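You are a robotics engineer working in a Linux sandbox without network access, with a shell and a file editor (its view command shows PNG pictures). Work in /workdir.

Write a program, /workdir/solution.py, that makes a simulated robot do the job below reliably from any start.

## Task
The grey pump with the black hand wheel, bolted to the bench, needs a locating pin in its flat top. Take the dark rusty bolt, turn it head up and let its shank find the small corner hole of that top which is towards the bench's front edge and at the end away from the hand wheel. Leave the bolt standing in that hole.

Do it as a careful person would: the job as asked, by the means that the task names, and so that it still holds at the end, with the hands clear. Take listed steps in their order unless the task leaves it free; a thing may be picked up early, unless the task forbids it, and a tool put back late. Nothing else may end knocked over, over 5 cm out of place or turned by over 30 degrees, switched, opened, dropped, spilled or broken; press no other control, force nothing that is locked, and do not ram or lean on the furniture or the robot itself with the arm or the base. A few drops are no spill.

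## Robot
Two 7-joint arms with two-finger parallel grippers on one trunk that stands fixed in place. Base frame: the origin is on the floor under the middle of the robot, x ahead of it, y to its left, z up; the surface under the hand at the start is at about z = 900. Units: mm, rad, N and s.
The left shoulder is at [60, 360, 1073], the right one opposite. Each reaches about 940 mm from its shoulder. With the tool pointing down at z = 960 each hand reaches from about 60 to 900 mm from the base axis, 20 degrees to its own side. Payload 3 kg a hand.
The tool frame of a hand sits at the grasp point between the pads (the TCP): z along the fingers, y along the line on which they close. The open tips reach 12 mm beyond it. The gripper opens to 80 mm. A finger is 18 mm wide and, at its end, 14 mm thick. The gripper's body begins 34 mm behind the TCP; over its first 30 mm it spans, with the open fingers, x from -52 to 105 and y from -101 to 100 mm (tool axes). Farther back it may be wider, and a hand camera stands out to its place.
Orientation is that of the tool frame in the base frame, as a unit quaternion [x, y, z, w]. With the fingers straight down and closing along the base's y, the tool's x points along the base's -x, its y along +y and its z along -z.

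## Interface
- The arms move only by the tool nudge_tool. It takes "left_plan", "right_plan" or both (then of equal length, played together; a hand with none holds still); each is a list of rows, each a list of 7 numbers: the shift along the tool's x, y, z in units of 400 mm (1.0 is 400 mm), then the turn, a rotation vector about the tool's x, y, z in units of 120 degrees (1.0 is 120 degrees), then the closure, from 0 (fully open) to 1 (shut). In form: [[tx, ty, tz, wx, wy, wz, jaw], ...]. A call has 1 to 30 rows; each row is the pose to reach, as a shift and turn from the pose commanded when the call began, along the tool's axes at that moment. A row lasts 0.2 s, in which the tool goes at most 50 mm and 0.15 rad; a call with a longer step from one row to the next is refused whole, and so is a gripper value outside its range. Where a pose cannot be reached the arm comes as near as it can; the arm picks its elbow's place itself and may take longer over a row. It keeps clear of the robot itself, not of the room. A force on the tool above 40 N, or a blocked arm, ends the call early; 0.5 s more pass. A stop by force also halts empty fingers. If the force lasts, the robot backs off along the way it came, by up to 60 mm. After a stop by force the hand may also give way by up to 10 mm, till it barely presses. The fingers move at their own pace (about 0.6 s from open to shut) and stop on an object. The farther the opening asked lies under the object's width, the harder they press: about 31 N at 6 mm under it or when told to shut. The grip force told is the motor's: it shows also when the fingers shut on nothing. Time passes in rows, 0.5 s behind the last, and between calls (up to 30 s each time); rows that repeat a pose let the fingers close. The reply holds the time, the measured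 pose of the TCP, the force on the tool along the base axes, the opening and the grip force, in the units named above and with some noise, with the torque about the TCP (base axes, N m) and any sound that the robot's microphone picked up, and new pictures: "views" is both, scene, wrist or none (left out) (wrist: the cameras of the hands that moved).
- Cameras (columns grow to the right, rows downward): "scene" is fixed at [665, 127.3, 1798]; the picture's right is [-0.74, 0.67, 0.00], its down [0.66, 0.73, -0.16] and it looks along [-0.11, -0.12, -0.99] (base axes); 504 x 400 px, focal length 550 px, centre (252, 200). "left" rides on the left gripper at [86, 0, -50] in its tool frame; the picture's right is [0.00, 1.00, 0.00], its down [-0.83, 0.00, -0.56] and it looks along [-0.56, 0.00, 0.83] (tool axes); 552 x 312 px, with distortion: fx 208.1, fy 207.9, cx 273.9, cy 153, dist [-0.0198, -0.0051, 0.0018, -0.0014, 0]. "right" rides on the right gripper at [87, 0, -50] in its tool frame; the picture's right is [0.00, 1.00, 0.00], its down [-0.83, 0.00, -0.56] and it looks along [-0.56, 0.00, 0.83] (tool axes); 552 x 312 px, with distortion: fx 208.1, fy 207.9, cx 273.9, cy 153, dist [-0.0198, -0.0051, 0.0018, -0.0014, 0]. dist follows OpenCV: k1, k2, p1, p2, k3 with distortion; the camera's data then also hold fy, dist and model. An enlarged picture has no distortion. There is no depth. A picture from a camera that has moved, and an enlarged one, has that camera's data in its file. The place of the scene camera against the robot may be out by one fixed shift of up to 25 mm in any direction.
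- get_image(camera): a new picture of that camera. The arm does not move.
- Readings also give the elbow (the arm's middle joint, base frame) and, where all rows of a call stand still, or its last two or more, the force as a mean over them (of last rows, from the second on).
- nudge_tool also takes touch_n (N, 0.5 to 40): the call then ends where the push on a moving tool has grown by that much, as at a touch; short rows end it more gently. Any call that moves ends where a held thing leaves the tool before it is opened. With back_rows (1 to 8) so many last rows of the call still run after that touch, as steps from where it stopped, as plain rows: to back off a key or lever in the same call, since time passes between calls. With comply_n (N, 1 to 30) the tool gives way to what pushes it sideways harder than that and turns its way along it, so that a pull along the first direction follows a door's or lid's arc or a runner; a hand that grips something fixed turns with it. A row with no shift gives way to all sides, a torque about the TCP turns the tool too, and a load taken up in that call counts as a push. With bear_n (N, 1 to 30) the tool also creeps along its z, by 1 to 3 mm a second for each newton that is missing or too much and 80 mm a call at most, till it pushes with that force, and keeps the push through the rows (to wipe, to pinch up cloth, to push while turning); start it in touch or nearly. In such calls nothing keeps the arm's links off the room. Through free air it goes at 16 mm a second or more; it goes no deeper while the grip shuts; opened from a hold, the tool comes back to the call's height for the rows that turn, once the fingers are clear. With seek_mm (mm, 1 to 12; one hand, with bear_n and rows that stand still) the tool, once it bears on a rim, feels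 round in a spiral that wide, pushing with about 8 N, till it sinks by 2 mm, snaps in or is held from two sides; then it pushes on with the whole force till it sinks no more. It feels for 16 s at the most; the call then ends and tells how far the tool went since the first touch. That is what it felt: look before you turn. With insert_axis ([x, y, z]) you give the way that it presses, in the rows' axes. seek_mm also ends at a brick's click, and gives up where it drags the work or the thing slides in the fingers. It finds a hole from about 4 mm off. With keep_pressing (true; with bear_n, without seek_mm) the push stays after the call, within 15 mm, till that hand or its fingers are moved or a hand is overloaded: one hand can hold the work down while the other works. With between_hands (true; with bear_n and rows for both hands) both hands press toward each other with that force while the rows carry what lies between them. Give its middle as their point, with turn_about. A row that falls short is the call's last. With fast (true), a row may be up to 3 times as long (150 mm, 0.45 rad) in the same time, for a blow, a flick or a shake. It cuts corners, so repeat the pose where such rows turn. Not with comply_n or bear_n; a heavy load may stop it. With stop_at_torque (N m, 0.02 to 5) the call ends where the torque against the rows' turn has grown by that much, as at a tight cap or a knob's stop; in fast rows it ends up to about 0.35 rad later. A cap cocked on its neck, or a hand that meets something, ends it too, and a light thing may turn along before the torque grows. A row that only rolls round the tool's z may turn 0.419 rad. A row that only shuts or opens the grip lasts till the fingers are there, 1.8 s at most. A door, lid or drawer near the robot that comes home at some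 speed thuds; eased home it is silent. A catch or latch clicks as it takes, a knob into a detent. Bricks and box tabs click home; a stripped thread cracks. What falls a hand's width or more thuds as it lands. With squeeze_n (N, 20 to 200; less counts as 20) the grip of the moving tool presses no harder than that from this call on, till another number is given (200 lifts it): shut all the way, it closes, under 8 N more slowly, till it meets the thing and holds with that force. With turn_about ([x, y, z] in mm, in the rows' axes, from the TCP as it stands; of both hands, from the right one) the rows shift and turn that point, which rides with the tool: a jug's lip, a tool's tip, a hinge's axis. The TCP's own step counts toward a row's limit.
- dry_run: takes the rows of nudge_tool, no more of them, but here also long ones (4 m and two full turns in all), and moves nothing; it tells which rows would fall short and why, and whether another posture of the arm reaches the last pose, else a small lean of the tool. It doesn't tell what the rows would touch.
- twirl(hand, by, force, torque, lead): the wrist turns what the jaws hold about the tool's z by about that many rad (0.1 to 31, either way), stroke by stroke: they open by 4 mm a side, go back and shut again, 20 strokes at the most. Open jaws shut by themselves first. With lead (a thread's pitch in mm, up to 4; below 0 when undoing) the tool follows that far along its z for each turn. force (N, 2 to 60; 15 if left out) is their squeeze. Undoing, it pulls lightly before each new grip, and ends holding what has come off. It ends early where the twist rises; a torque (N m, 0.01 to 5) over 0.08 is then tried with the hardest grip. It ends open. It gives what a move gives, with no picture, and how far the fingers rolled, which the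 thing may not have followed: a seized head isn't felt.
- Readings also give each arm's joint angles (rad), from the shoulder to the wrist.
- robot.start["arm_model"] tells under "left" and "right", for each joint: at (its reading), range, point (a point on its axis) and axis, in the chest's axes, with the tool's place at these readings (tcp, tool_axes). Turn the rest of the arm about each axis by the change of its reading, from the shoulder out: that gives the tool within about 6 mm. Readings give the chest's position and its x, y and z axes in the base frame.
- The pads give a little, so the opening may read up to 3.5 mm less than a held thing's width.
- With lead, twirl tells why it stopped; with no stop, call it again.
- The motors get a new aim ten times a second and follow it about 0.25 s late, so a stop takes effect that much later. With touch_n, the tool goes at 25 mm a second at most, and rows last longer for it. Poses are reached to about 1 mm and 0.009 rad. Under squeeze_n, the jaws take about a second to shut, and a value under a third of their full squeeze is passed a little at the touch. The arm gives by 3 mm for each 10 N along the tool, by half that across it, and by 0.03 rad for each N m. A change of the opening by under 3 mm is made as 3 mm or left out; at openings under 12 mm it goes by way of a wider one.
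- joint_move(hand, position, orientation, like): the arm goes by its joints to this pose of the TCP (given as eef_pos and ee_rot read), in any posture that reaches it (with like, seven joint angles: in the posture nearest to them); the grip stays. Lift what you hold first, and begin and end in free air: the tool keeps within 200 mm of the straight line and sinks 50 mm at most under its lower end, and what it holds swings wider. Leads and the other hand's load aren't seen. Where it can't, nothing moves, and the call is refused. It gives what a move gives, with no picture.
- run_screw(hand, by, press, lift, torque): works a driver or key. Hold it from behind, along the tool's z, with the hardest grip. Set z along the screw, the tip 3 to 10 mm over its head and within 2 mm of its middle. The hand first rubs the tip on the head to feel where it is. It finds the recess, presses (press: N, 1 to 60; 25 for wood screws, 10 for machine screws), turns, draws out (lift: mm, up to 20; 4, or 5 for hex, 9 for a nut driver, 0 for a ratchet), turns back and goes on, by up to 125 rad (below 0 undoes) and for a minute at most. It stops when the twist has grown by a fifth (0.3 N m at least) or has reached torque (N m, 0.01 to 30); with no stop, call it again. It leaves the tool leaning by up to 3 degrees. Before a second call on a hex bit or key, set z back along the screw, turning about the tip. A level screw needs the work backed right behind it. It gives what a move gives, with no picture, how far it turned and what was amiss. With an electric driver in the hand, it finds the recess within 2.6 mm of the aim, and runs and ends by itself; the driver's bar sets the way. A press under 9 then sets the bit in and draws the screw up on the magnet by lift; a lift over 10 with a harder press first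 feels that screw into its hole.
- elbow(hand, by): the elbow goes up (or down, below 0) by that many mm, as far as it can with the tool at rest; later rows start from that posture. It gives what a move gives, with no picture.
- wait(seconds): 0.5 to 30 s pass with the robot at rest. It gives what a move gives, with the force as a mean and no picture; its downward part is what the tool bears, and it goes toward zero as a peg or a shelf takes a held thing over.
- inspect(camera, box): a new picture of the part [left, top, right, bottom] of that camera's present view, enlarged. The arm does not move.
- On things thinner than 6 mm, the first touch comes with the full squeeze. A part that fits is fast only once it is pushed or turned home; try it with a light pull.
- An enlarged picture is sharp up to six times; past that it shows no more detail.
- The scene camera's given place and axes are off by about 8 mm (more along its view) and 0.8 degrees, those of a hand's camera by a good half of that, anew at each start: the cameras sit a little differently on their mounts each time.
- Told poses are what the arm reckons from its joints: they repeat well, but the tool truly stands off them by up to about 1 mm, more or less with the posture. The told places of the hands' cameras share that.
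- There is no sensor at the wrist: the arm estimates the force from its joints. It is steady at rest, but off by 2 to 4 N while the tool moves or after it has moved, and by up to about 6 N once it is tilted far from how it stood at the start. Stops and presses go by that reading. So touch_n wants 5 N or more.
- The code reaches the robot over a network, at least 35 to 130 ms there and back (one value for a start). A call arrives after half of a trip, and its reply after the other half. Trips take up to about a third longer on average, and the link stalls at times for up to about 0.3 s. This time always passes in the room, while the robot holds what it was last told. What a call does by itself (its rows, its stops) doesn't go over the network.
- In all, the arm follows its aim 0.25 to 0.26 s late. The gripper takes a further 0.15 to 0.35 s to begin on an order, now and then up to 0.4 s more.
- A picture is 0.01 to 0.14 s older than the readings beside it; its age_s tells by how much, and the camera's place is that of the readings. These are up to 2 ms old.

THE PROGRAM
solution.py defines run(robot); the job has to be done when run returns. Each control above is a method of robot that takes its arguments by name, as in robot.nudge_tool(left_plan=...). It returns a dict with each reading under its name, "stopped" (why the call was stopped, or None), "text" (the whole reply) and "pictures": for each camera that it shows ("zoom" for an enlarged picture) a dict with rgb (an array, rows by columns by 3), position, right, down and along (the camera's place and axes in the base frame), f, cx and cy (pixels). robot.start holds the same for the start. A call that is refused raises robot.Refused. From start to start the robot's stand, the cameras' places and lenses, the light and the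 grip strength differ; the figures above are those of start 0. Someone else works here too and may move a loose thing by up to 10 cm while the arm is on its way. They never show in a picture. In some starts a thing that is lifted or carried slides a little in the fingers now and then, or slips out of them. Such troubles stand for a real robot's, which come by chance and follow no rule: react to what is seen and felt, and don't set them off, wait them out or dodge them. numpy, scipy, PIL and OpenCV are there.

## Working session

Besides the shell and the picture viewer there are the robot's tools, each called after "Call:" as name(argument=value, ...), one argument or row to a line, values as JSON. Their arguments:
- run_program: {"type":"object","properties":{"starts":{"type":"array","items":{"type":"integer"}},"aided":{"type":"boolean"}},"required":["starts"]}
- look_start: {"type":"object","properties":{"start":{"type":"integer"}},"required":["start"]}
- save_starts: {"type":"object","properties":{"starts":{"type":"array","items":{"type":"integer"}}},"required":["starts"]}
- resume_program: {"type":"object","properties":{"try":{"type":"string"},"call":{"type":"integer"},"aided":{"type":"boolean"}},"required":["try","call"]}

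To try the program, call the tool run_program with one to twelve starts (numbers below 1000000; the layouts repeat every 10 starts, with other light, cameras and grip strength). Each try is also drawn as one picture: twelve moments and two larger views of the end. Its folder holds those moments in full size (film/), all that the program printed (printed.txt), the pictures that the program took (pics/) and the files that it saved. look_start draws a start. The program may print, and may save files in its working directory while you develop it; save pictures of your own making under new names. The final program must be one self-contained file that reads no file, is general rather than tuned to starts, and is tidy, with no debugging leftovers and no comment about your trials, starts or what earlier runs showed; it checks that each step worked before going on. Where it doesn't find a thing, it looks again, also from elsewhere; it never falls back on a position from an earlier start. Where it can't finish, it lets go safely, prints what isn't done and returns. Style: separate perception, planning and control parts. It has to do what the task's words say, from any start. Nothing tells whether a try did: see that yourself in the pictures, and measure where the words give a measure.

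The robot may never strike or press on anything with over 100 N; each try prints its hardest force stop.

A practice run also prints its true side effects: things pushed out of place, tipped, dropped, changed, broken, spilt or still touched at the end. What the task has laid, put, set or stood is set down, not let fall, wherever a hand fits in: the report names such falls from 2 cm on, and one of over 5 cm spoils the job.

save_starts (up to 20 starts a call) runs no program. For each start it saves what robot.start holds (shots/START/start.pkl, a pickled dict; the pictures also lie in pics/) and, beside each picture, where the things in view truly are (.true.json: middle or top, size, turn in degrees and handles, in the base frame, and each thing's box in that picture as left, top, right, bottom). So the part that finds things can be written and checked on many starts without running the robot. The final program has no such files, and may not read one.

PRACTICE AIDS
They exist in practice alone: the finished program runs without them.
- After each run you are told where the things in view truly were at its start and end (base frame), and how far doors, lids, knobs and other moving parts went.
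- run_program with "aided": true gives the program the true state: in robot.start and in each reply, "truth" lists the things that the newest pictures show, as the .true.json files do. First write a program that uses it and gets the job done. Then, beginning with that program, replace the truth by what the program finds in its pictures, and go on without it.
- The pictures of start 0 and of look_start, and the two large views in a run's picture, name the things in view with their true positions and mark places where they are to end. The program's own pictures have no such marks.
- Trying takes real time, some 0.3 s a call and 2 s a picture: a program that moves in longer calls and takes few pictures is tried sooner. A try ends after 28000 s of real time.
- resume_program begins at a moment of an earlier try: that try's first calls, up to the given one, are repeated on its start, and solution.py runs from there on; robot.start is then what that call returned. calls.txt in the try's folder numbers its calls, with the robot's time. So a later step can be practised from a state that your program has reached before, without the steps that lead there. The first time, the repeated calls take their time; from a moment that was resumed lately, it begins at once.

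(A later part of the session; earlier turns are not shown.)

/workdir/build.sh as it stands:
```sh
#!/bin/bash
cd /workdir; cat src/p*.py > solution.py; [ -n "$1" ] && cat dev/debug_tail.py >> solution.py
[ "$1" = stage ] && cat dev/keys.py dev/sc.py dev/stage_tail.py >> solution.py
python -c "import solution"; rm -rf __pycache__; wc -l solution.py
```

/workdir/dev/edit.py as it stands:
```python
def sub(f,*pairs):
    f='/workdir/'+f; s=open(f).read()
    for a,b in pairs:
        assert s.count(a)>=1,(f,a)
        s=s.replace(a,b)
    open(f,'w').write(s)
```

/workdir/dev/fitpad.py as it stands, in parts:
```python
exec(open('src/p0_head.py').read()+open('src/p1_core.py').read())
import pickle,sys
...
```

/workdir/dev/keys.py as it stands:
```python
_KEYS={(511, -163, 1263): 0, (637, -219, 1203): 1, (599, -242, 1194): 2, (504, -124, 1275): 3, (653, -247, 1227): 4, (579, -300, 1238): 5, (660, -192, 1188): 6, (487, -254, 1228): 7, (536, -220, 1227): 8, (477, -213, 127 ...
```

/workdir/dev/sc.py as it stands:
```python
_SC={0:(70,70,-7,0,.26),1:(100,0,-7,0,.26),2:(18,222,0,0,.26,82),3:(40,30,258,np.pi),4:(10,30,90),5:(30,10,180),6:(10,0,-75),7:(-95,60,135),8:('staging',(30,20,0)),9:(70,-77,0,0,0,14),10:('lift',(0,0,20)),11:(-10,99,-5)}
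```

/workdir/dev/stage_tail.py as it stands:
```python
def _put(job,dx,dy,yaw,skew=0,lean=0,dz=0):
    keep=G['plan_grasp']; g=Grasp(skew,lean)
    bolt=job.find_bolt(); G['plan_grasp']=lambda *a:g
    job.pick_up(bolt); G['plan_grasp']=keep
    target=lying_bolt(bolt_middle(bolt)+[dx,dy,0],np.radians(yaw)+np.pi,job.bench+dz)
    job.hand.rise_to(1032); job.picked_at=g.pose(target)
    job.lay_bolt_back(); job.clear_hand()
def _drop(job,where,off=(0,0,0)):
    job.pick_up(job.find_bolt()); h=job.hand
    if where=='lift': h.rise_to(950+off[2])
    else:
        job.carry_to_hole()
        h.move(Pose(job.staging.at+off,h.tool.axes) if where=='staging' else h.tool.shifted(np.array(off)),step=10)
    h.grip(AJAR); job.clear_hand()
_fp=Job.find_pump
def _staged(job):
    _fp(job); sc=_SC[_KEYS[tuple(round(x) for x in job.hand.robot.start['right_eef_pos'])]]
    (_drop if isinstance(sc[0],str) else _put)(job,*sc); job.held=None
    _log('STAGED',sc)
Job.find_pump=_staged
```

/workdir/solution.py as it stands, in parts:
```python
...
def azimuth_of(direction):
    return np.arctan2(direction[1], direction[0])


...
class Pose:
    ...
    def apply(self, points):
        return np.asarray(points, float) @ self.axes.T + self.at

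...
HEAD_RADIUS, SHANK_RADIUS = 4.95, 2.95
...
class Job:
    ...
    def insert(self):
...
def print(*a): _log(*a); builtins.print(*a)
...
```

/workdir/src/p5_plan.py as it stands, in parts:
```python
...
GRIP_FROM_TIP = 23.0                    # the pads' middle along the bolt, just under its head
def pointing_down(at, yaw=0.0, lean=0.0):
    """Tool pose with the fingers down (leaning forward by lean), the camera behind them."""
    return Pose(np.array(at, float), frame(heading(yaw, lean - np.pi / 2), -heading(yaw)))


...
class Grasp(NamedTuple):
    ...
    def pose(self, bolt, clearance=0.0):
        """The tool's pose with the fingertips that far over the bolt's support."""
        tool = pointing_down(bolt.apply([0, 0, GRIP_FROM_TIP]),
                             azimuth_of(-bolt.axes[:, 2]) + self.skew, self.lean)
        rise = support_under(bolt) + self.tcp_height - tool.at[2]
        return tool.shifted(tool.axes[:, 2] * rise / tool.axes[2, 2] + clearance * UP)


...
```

```bash
cd /workdir && cat dev/log.sh; grep -n "" runs/016_start0/out.txt 2>/dev/null | sed -n '/STAGED/,/grasp/p' | cut -c1-220 | head -90; ls runs/016_start0
```

```text
#!/bin/bash
# log.sh run [pattern] [lines]
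sed 's/array//g;s/np.float64//g;s/ \+/ /g;s/\[ /[/g;s/ \]/]/g' runs/$1/out.txt | awk '/STAGED/{n=0} {a[n++]=$0} END{for(i=0;i<n;i++)print a[i]}' | grep -E "${2:-.}" | head -${3:-30} | cut -c1-${4:-150}
43:  47.0 STAGED (70, 70, -7, 0, 0.26)
44:  48.8   play r 6  -> [ 660.  -90. 1090.] e [ 0.2 -0.3  0.2] w 80.1 F [1.4, 1.0, -1.0] q [ 0.3  0.3  0.1  1.6 -0.   1.2  0.4] elb 1346 
45:  48.8 spot 10 [[785.0, 4.0], [672.0, 80.0], [602.0, 73.0], [648.0, 64.0], [645.0, -407.0], [781.0, 116.0], [676.0, 132.0]]
46:  48.8    fit 11 [784.83   3.49 904.33] [-0.99  0.1   0.06] 0.58
47:  48.8    fit 11 [782.95   4.1  904.33] [ 1.   -0.04  0.06] 0.45
48:  48.8 lying 11 [784.83   3.49 904.33]
49:  48.8 plan (0, 0.26) [784.83   3.49 904.33] -6
50:  52.1   play r 6  -> [ 779.33    4.03 1034.02] e [-1.13 -0.03 -1.32] w 16.5 F [2.2, 0.1, -0.4] q [ 0.5  0.8  0.   1.  -0.2  1.1  0.7] elb 1235 
51:  55.9   play r 16 {'touch_n': 12} -> [779.33   4.03 959.02] e [-0.73  0.37 -0.92] w 16.5 F [1.4, 0.4, 2.6] q [ 0.5  0.8  0.   1.1 -0.2  1.   0.7] elb 1220 
52:  55.9    fit 12 [785.75   4.4  904.33] [-0.99  0.12  0.06] 1.0
53:  55.9    fit 12 [785.51   4.37 904.33] [ 0.99 -0.11  0.06] 0.56
54:  55.9 lying 12 [785.75   4.4  904.33]
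55:  58.5   play r 9 {'touch_n': 12} -> [780.26   5.07 923.02] e [-0.06  0.23  0.08] w 16.5 F [-0.4, -1.0, 0.0] q [ 0.5  0.9  0.   1.1 -0.2  0.9  0.7] elb 1205 
56:  58.5    fit 13 [784.89   4.38 904.33] [-0.99  0.12  0.06] 0.93
57:  58.5    fit 13 [789.64   3.81 904.33] [ 0.99 -0.11  0.06] 0.56
58:  58.5 lying 13 [784.89   4.38 904.33]
59:  60.2   play r 4  -> [779.41   5.06 918.02] e [ 0.39 -0.46 -0.12] w 16.5 F [0.3, -0.1, 0.7] q [ 0.5  0.9  0.   1.2 -0.2  0.9  0.7] elb 1206 
60:  62.8   play r 12 {'touch_n': 5.0} -> [779.8   4.7 914. ] e [0. 0. 0.] w 16.5 F [-0.4, 2.4, -0.2] q [ 0.5  0.9  0.   1.2 -0.2  0.9  0.7] elb 1205 stopped in row 10 (right hand): the force on the tool changed by as mu
61:  62.8 felt True [779.8   4.7 914. ] 
62:  62.8    fit 14 [783.88   4.59 904.31] [-0.99  0.12  0.06] 0.92
63:  62.8    fit 14 [783.76   2.95 904.31] [ 0.99 -0.1   0.06] 0.46
64:  62.8 lying 14 [783.88   4.59 904.31]
65:  64.4   play r 4  -> [778.39   5.26 918.  ] e [0.31 0.24 0.6 ] w 16.5 F [1.3, 0.6, -1.3] q [ 0.5  0.9  0.   1.2 -0.2  0.9  0.7] elb 1205 
66:  66.7   play r 12 {'touch_n': 5.0} -> [779.    5.2 914.1] e [0. 0. 0.] w 16.5 F [-0.2, 0.0, 0.7] q [ 0.5  0.9  0.   1.2 -0.2  0.9  0.7] elb 1204 stopped in row 8 (right hand): the force on the tool changed by as much
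67:  66.7 felt True [779.    5.2 914.1] 
68:  66.7    fit 15 [783.92   4.47 904.41] [-0.99  0.12  0.06] 0.94
69:  66.7    fit 15 [784.02   3.72 904.41] [ 0.98 -0.16  0.06] 0.42
70:  66.7 lying 15 [783.92   4.47 904.41]
71:  68.9   play r 5  -> [778.46   5.27 913.76] e [ 0.54 -0.07  0.34] w 9.0 F [0.2, 0.7, -0.4] q [ 0.5  0.9  0.   1.2 -0.2  0.9  0.7] elb 1204 
72:  68.9 Setback: the fingers did not close on the shank.
73:  70.7   play r 5  -> [778.46   5.27 913.76] e [ 0.54 -0.07  0.34] w 16.0 F [-0.4, 0.7, -0.8] q [ 0.5  0.9  0.   1.2 -0.2  0.9  0.7] elb 1204 
74:  72.5   play r 6  -> [ 778.46    5.27 1032.2 ] e [-0.16  0.23  0.8 ] w 16.0 F [-0.1, -0.9, -0.9] q [ 0.5  0.8  0.   1.  -0.2  1.1  0.7] elb 1233 
75:  74.8   play r 5  -> [ 778.46    5.27 1032.2 ] e [-0.16  0.13  0.5 ] w 79.5 F [-0.4, -1.5, -1.0] q [ 0.5  0.8  0.   1.  -0.2  1.1  0.7] elb 1233 
76:  75.8   play l 2  -> [ 480.  400. 1230.] e [-0.2 -0.3 -0.1] w 80.1 F [-1.1, 1.5, -0.5] q [-0.  -0.4 -0.   2.1 -0.   1.5 -0.1] elb 1395 
77:  77.7   play r 6  -> [ 660.  -90. 1090.] e [0.  0.3 0.9] w 79.5 F [2.5, -0.4, 0.3] q [ 0.3  0.3  0.1  1.6 -0.   1.2  0.4] elb 1345 
78:  77.7 spot 16 [[785.0, 4.0], [672.0, 79.0], [598.0, 73.0], [645.0, -409.0], [647.0, 65.0], [782.0, 116.0], [1006.0, -269.0], [677.0, 132.0]]
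79:  77.7    fit 17 [785.26   3.76 904.33] [-0.99  0.1   0.06] 0.6
80:  77.7    fit 17 [785.09   5.   904.33] [ 0.98 -0.2   0.06] 0.42
81:  77.7 lying 17 [785.26   3.76 904.33]
82:  77.7 plan (0, 0.26) [785.26   3.76 904.33] -6
83:  81.1   play r 6  -> [ 779.77    4.32 1034.02] e [-1.07  0.98 -0.12] w 16.2 F [1.3, 0.2, -0.6] q [ 0.5  0.8  0.   1.  -0.2  1.1  0.7] elb 1236 
84:  85.1   play r 17 {'touch_n': 12} -> [779.77   4.32 959.02] e [-0.77  0.78 -0.22] w 16.2 F [0.8, 0.2, 1.9] q [ 0.5  0.8  0.   1.1 -0.2  0.9  0.7] elb 1221 
85:  85.1    fit 18 [785.27   4.55 904.33] [-0.99  0.13  0.06] 1.0
86:  85.1    fit 18 [788.08   4.21 904.33] [ 0.99 -0.15  0.06] 0.63
87:  85.1 lying 18 [785.27   4.55 904.33]
88:  87.8   play r 9 {'touch_n': 12} -> [779.8    5.27 923.02] e [0.4  0.73 0.28] w 16.2 F [0.5, -1.4, 1.2] q [ 0.5  0.9  0.   1.1 -0.2  0.9  0.7] elb 1205 
89:  87.8    fit 19 [784.58   4.86 904.33] [-0.99  0.13  0.06] 0.93
90:  87.8    fit 19 [789.47   4.22 904.33] [ 0.99 -0.13  0.06] 0.53
91:  87.8 lying 19 [784.58   4.86 904.33]
92:  89.4   play r 4  -> [779.11   5.58 918.02] e [ 0.09 -0.18 -0.22] w 16.2 F [0.6, -0.6, 1.4] q [ 0.5  0.9  0.   1.1 -0.2  0.9  0.7] elb 1204 
93:  91.8   play r 11 {'touch_n': 5.0} -> [779.    5.3 914.1] e [0. 0. 0.] w 16.0 F [1.3, 1.0, 3.5] q [ 0.5  0.9  0.   1.1 -0.2  0.9  0.7] elb 1203 stopped in row 9 (right hand): the force on the tool changed by as much 
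94:  91.8 felt True [779.    5.3 914.1] 
95:  91.8    fit 20 [783.9    4.9  904.41] [-0.99  0.13  0.06] 0.93
96:  91.8    fit 20 [783.62   3.22 904.41] [ 0.99 -0.11  0.06] 0.45
97:  91.8 lying 20 [783.9    4.9  904.41]
98:  94.0   play r 5  -> [778.76   5.29 913.92] e [0.24 0.01 0.18] w 4.8 F [1.3, 0.3, 2.8] q [ 0.5  0.9  0.   1.1 -0.2  0.9  0.7] elb 1203 
99:  94.0 grasp [-21.55   0.    16.75]
calls.txt
film
film.png
out.txt
pics
printed.txt
solution.py
v001.png
v002.png
v003.png
v004.png
v005.png
v006.png
v007.png
v008.png
v009.png
v010.png
v011.png
v012.png
v013.png
v014.png
v015.png
v016.png
v017.png
v018.png
v019.png
v020.png
v021.png
v022.png
v023.png
v024.png
v025.png
views.pkl
```

```bash
cd /workdir && cat dev/edit.py && python - <<'E'
import sys; sys.path.insert(0,'dev')
from edit import sub
sub('src/p5_plan.py',('''        tool = pointing_down(bolt.apply([0, 0, GRIP_FROM_TIP]),
                             azimuth_of(-bolt.axes[:, 2]) + self.skew, self.lean)
''','''        clear_of_head = GRIP_FROM_TIP - HEAD_RADIUS * np.tan(self.lean)
        tool = pointing_down(bolt.apply([0, 0, clear_of_head]),
                             azimuth_of(-bolt.axes[:, 2]) + self.skew, self.lean)
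'''))
s=open('src/p0_head.py').read()
doc='''"""Stand the rusty bolt, head up, in a corner hole of the pump's flat top.

The right hand finds the pump and the bolt with its camera, takes the lying bolt by the
shank and turns level, which brings the head up. The left hand's camera measures how the
bolt sits in the fingers, and at the end sees whether it stands in the hole.

Lengths are in mm and angles in rad; places are in the base frame unless said otherwise.
"""
'''
open('src/p0_head.py','w').write(doc+s)
E
./build.sh; python -m pyflakes solution.py; python -m pycodestyle --max-line-length=100 solution.py; awk 'length>100{print FILENAME": "FNR}' solution.py; head -24 solution.py; grep -n -B3 -A2 '^# ---' solution.py | cut -c1-100; ./build.sh stage
```

```text
def sub(f,*pairs):
    f='/workdir/'+f; s=open(f).read()
    for a,b in pairs:
        assert s.count(a)>=1,(f,a)
        s=s.replace(a,b)
    open(f,'w').write(s)
1032 solution.py
"""Stand the rusty bolt, head up, in a corner hole of the pump's flat top.

The right hand finds the pump and the bolt with its camera, takes the lying bolt by the
shank and turns level, which brings the head up. The left hand's camera measures how the
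bolt sits in the fingers, and at the end sees whether it stands in the hole.

Lengths are in mm and angles in rad; places are in the base frame unless said otherwise.
"""
from dataclasses import dataclass
from typing import NamedTuple

import cv2
import numpy as np
from scipy.ndimage import gaussian_filter1d
from scipy.spatial.transform import Rotation

# ------------------------------------------------------------------ geometry

UP = np.array([0.0, 0.0, 1.0])


def unit(v):
    v = np.asarray(v, float)
    return v / np.linalg.norm(v, axis=-1, keepdims=True)
14-from scipy.ndimage import gaussian_filter1d
15-from scipy.spatial.transform import Rotation
16-
17:# ------------------------------------------------------------------ geometry
18-
19-UP = np.array([0.0, 0.0, 1.0])
--
88-    return np.r_[way.at, Rotation.from_matrix(way.axes).as_rotvec()]
89-
90-
91:# ------------------------------------------------- perception: edge fitting
92-
93-class View:
--
232-    return twist_motion(amounts @ basis, pivot), distances
233-
234-
235:# ------------------------------------- perception: a hand camera's mounting
236-
237-# Edges of one finger pad that the hand's own camera sees against the room, as start,
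--
265-    return camera_correction(view, motion) if np.mean(distances < 0.25) > 0.8 else None
266-
267-
268:# ------------------------------------------------------ perception: the pump
269-
270-# The pump's frame lies in its flat top: x across it, y towards the hand wheel.
--
355-    return camera_correction(view, motion) if seen.sum() >= 3 else None
356-
357-
358:# ------------------------------------------------------ perception: the bolt
359-
360-# The bolt's frame sits at its tip, with z pointing to the head.
--
509-    return share > 0.6 and np.linalg.norm(bolt.at - seated.at) < 2.5
510-
511-
512:# ------------------------------------------------------------------ planning
513-
514-NOMINAL_BENCH = 900.0
--
639-    return poses
640-
641-
642:# ------------------------------------------------------------------- control
643-
644-OPEN, WIDE, AJAR, SHUT = 0.0, 0.68, 0.8, 1.0
--
764-        return self.view_of(self.robot.inspect(camera=self.side, box=box)["pictures"]["zoom"])
765-
766-
767:# ------------------------------------------------------------------- the job
768-
769-ATTEMPTS = 6
1095 solution.py
python3.13: No module named pyflakes
python3.13: No module named pycodestyle
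```

Call:
run_program(
  starts=[0,1,4,7],
  aided=true,
)

```text
start 0: the program ran to its end; ended at 112 s after 69 calls; force stops 0; side effects: none; picture: runs/017_start0/film.png
truly, at the start (base frame, mm): rusty bolt middle [716.0, -65.0, 904.0], turned -97.0 degrees; front right bolt hole top [718.0, 156.0, 970.0], turned -90.0 degrees; left pump plunger middle [740.0, 240.0, 987.0], slid to -0.0 (shut -4.0, open 4.0); worn oil seal middle [740.0, 240.0, 984.0], turned -90.0 degrees; middle pump plunger middle [740.0, 210.0, 991.0], slid to 3.5 (shut -4.0, open 4.0); worn oil seal middle [740.0, 210.0, 984.0], turned -40.0 degrees; worn oil seal middle [740.0, 180.0, 984.0], turned 10.0 degrees; right pump plunger middle [740.0, 180.0, 984.0], slid to -3.5 (shut -4.0, open 4.0); pump hand wheel middle [740.0, 296.0, 948.0], turned to 0.0 degrees (shut 0.0, open 360.0); valve plug middle [660.0, 420.0, 951.0], turned -90.0 degrees; valve plug middle [660.0, 450.0, 951.0], turned -90.0 degrees; valve plug middle [660.0, 480.0, 951.0], turned -90.0 degrees; brass pump head middle [660.0, 450.0, 924.0], turned -90.0 degrees; hex key middle [630.0, 85.0, 902.0], turned -10.0 degrees; scuffed brass spacer middle [651.0, -200.0, 904.0], turned -70.0 degrees; water seal middle [630.0, -231.0, 902.0], turned 10.0 degrees
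truly, at the end (base frame, mm): rusty bolt middle [718.0, 156.0, 990.0], turned 169.0 degrees; front right bolt hole top [718.0, 156.0, 970.0], turned -90.0 degrees; small o-ring middle [686.0, -25.0, 902.0], turned 0.0 degrees; small o-ring middle [700.0, -26.0, 901.0], turned -30.0 degrees; small o-ring middle [685.0, -34.0, 901.0], turned -90.0 degrees; back-up washer middle [685.0, -82.0, 902.0], turned -56.0 degrees; back-up washer middle [679.0, -84.0, 902.0], turned -73.0 degrees; back-up washer middle [671.0, -83.0, 901.0], turned -90.0 degrees; large o-ring middle [636.0, -65.0, 901.0], turned 0.0 degrees; large o-ring middle [627.0, -63.0, 902.0], turned -70.0 degrees; torn carton flap middle [714.0, -126.0, 907.0], turned to -0.0 degrees (shut 0.0, open 120.0); large o-ring middle [619.0, -86.0, 901.0], turned 20.0 degrees; hex key middle [630.0, 85.0, 902.0], turned -10.0 degrees; torn carton middle [793.0, -142.0, 907.0], turned -90.0 degrees; oil seal middle [693.0, -168.0, 902.0], turned -82.0 degrees; oil seal middle [670.0, -173.0, 902.0], turned -90.0 degrees
truly, parts that move: left pump plunger slides from -4 (shut) to 4 (open) mm: -0 at the start, -0 to -0 on the way, -0 at the end; middle pump plunger slides from -4 (shut) to 4 (open) mm: 3.5 at the start, 3.5 to 3.5 on the way, 3.5 at the end; right pump plunger slides from -4 (shut) to 4 (open) mm: -3.5 at the start, -3.5 to -3.5 on the way, -3.5 at the end; pump hand wheel turns from 0 (shut) to 360 (open) degrees: 0 at the start, 0 to 0 on the way, 0 at the end; torn carton flap turns from 0 (shut) to 120 (open) degrees: -0 at the start, -0 to -0 on the way, -0 at the end
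Done: the bolt stands head up in the pump's front corner hole.

start 1: the program ran to its end; ended at 110 s after 66 calls; force stops 0; side effects: none; picture: runs/017_start1/film.png
truly, at the start (base frame, mm): rusty bolt middle [766.0, -115.0, 904.0], turned -97.0 degrees; front right bolt hole top [768.0, 106.0, 970.0], turned -90.0 degrees; scuffed brass spacer middle [702.0, -249.0, 904.0], turned -70.0 degrees; water seal middle [680.0, -281.0, 902.0], turned 10.0 degrees; oil seal middle [720.0, -223.0, 902.0], turned -90.0 degrees; large o-ring middle [669.0, -136.0, 901.0], turned 20.0 degrees; water seal middle [699.0, -292.0, 902.0], turned -50.0 degrees; oil seal middle [735.0, -242.0, 902.0], turned -60.0 degrees; oil seal middle [743.0, -218.0, 902.0], turned -82.0 degrees; clean brass spacer middle [728.0, -277.0, 904.0], turned -12.0 degrees; large o-ring middle [677.0, -113.0, 902.0], turned -70.0 degrees; large o-ring middle [686.0, -115.0, 901.0], turned 0.0 degrees; water seal middle [725.0, -303.0, 902.0], turned -90.0 degrees; torn carton flap middle [764.0, -176.0, 907.0], turned to -0.0 degrees (shut 0.0, open 120.0); back-up washer middle [721.0, -133.0, 901.0], turned -90.0 degrees; back-up washer middle [729.0, -134.0, 902.0], turned -73.0 degrees
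truly, at the end (base frame, mm): rusty bolt middle [768.0, 106.0, 990.0], turned -169.0 degrees; front right bolt hole top [768.0, 106.0, 970.0], turned -90.0 degrees; small o-ring middle [736.0, -75.0, 902.0], turned 0.0 degrees; small o-ring middle [750.0, -76.0, 901.0], turned -30.0 degrees; small o-ring middle [735.0, -83.0, 901.0], turned -90.0 degrees; back-up washer middle [735.0, -132.0, 902.0], turned -56.0 degrees; back-up washer middle [729.0, -134.0, 902.0], turned -73.0 degrees; back-up washer middle [721.0, -133.0, 901.0], turned -90.0 degrees; large o-ring middle [686.0, -115.0, 901.0], turned 0.0 degrees; large o-ring middle [677.0, -113.0, 902.0], turned -70.0 degrees; torn carton flap middle [764.0, -176.0, 907.0], turned to -0.0 degrees (shut 0.0, open 120.0); large o-ring middle [669.0, -136.0, 901.0], turned 20.0 degrees; hex key middle [680.0, 35.0, 902.0], turned -10.0 degrees; oil seal middle [743.0, -218.0, 902.0], turned -82.0 degrees; torn carton middle [843.0, -192.0, 907.0], turned -90.0 degrees; oil seal middle [720.0, -223.0, 902.0], turned -90.0 degrees
truly, parts that move: torn carton flap turns from 0 (shut) to 120 (open) degrees: -0 at the start, -0 to -0 on the way, -0 at the end; right pump plunger slides from -4 (shut) to 4 (open) mm: -3.5 at the start, -3.5 to -3.5 on the way, -3.5 at the end; middle pump plunger slides from -4 (shut) to 4 (open) mm: 3.5 at the start, 3.5 to 3.5 on the way, 3.5 at the end; left pump plunger slides from -4 (shut) to 4 (open) mm: -0 at the start, -0 to -0 on the way, -0 at the end; pump hand wheel turns from 0 (shut) to 360 (open) degrees: 0 at the start, 0 to 0 on the way, 0 at the end
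Done: the bolt stands head up in the pump's front corner hole.

start 4: the program ran to its end; ended at 119 s after 69 calls; force stops 0; side effects: none; picture: runs/017_start4/film.png
truly, at the start (base frame, mm): rusty bolt middle [766.0, -115.0, 904.0], turned -97.0 degrees; front right bolt hole top [768.0, 106.0, 970.0], turned -90.0 degrees; left pump plunger middle [790.0, 190.0, 987.0], slid to -0.0 (shut -4.0, open 4.0); worn oil seal middle [790.0, 190.0, 984.0], turned -90.0 degrees; middle pump plunger middle [790.0, 160.0, 991.0], slid to 3.5 (shut -4.0, open 4.0); worn oil seal middle [790.0, 160.0, 984.0], turned -40.0 degrees; valve plug middle [710.0, 370.0, 951.0], turned -90.0 degrees; worn oil seal middle [790.0, 130.0, 984.0], turned 10.0 degrees; right pump plunger middle [790.0, 130.0, 984.0], slid to -3.5 (shut -4.0, open 4.0); pump hand wheel middle [790.0, 246.0, 948.0], turned to 0.0 degrees (shut 0.0, open 360.0); valve plug middle [710.0, 400.0, 951.0], turned -90.0 degrees; scuffed brass spacer middle [701.0, -250.0, 904.0], turned -70.0 degrees; water seal middle [680.0, -281.0, 902.0], turned 10.0 degrees; water seal middle [699.0, -292.0, 902.0], turned -50.0 degrees; oil seal middle [720.0, -223.0, 902.0], turned -90.0 degrees; valve plug middle [710.0, 430.0, 951.0], turned -90.0 degrees
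truly, at the end (base frame, mm): rusty bolt middle [768.0, 106.0, 990.0], turned 165.0 degrees; front right bolt hole top [768.0, 106.0, 970.0], turned -90.0 degrees; small o-ring middle [747.0, -75.0, 901.0], turned -39.0 degrees; small o-ring middle [731.0, -75.0, 902.0], turned 7.0 degrees; small o-ring middle [735.0, -84.0, 901.0], turned -90.0 degrees; back-up washer middle [735.0, -132.0, 902.0], turned -56.0 degrees; back-up washer middle [729.0, -134.0, 902.0], turned -73.0 degrees; back-up washer middle [721.0, -133.0, 901.0], turned -90.0 degrees; large o-ring middle [686.0, -115.0, 901.0], turned 0.0 degrees; large o-ring middle [677.0, -113.0, 902.0], turned -70.0 degrees; torn carton flap middle [764.0, -176.0, 907.0], turned to -0.0 degrees (shut 0.0, open 120.0); large o-ring middle [669.0, -136.0, 901.0], turned 20.0 degrees; hex key middle [680.0, 35.0, 902.0], turned -10.0 degrees; oil seal middle [743.0, -218.0, 902.0], turned -82.0 degrees; torn carton middle [843.0, -192.0, 907.0], turned -90.0 degrees; oil seal middle [720.0, -223.0, 902.0], turned -90.0 degrees
truly, parts that move: left pump plunger slides from -4 (shut) to 4 (open) mm: -0 at the start, -0 to -0 on the way, -0 at the end; middle pump plunger slides from -4 (shut) to 4 (open) mm: 3.5 at the start, 3.5 to 3.5 on the way, 3.5 at the end; right pump plunger slides from -4 (shut) to 4 (open) mm: -3.5 at the start, -3.5 to -3.5 on the way, -3.5 at the end; pump hand wheel turns from 0 (shut) to 360 (open) degrees: 0 at the start, 0 to 0 on the way, 0 at the end; torn carton flap turns from 0 (shut) to 120 (open) degrees: -0 at the start, -0 to -0 on the way, -0 at the end
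Done: the bolt stands head up in the pump's front corner hole.

start 7: the program ran to its end; ended at 120 s after 66 calls; force stops 0; side effects: none; picture: runs/017_start7/film.png
truly, at the start (base frame, mm): rusty bolt middle [766.0, -115.0, 904.0], turned -97.0 degrees; front right bolt hole top [768.0, 106.0, 970.0], turned -90.0 degrees; left pump plunger middle [790.0, 190.0, 987.0], slid to -0.0 (shut -4.0, open 4.0); worn oil seal middle [790.0, 190.0, 984.0], turned -90.0 degrees; middle pump plunger middle [790.0, 160.0, 991.0], slid to 3.5 (shut -4.0, open 4.0); valve plug middle [710.0, 370.0, 951.0], turned -90.0 degrees; worn oil seal middle [790.0, 160.0, 984.0], turned -40.0 degrees; worn oil seal middle [790.0, 130.0, 984.0], turned 10.0 degrees; right pump plunger middle [790.0, 130.0, 984.0], slid to -3.5 (shut -4.0, open 4.0); valve plug middle [710.0, 400.0, 951.0], turned -90.0 degrees; pump hand wheel middle [790.0, 246.0, 948.0], turned to 0.0 degrees (shut 0.0, open 360.0); valve plug middle [710.0, 430.0, 951.0], turned -90.0 degrees; brass pump head middle [710.0, 400.0, 924.0], turned -90.0 degrees; water seal middle [680.0, -281.0, 902.0], turned 10.0 degrees; scuffed brass spacer middle [701.0, -250.0, 904.0], turned -70.0 degrees; water seal middle [699.0, -292.0, 902.0], turned -50.0 degrees
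truly, at the end (base frame, mm): rusty bolt middle [768.0, 106.0, 990.0], turned 166.0 degrees; front right bolt hole top [768.0, 106.0, 970.0], turned -90.0 degrees; small o-ring middle [736.0, -76.0, 902.0], turned 0.0 degrees; small o-ring middle [750.0, -76.0, 901.0], turned -30.0 degrees; small o-ring middle [735.0, -84.0, 901.0], turned -90.0 degrees; back-up washer middle [735.0, -132.0, 902.0], turned -56.0 degrees; back-up washer middle [729.0, -134.0, 902.0], turned -73.0 degrees; back-up washer middle [721.0, -133.0, 901.0], turned -90.0 degrees; large o-ring middle [686.0, -115.0, 901.0], turned 0.0 degrees; large o-ring middle [677.0, -113.0, 902.0], turned -70.0 degrees; torn carton flap middle [764.0, -176.0, 907.0], turned to -0.0 degrees (shut 0.0, open 120.0); large o-ring middle [669.0, -136.0, 901.0], turned 20.0 degrees; hex key middle [680.0, 35.0, 902.0], turned -10.0 degrees; oil seal middle [743.0, -218.0, 902.0], turned -82.0 degrees; torn carton middle [843.0, -192.0, 907.0], turned -90.0 degrees; oil seal middle [720.0, -223.0, 902.0], turned -90.0 degrees
truly, parts that move: left pump plunger slides from -4 (shut) to 4 (open) mm: -0 at the start, -0 to -0 on the way, -0 at the end; middle pump plunger slides from -4 (shut) to 4 (open) mm: 3.5 at the start, 3.5 to 3.5 on the way, 3.5 at the end; right pump plunger slides from -4 (shut) to 4 (open) mm: -3.5 at the start, -3.5 to -3.5 on the way, -3.5 at the end; pump hand wheel turns from 0 (shut) to 360 (open) degrees: 0 at the start, 0 to 0 on the way, 0 at the end; torn carton flap turns from 0 (shut) to 120 (open) degrees: -0 at the start, -0 to -0 on the way, -0 at the end
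Done: the bolt stands head up in the pump's front corner hole.
```

```bash
cd /workdir && ./build.sh && python - <<'E'
import ast,re,collections
s=open('solution.py').read(); t=ast.parse(s)
defs=[]
for n in ast.walk(t):
    if isinstance(n,(ast.FunctionDef,ast.ClassDef)): defs.append(n.name)
for n in t.body:
    if isinstance(n,ast.Assign):
        for x in ast.walk(n.targets[0]):
            if isinstance(x,ast.Name): defs.append(x.id)
print('unused:',[d for d in defs if len(re.findall(r'\b'+d+r'\b',s))<2])
print('leftovers:',re.findall(r'open\(|imwrite|pickle|truth|_log|STAGED',s))
print('prints:',re.findall(r'print\(.*',s))
E
md5sum solution.py; cp solution.py bak/solution_clean_018.py; cp -r src bak/src_018
```

```text
1032 solution.py
unused: ['run', '__matmul__']
leftovers: []
prints: ['print(f"Setback: {setback}.")', 'print(f"Not done: the bolt is not known to stand in the hole, as {trouble}.")', 'print("Done: the bolt stands head up in the pump\'s front corner hole.")']
bb948148866aa6af8b1ec4a2fcc435fd  solution.py
```

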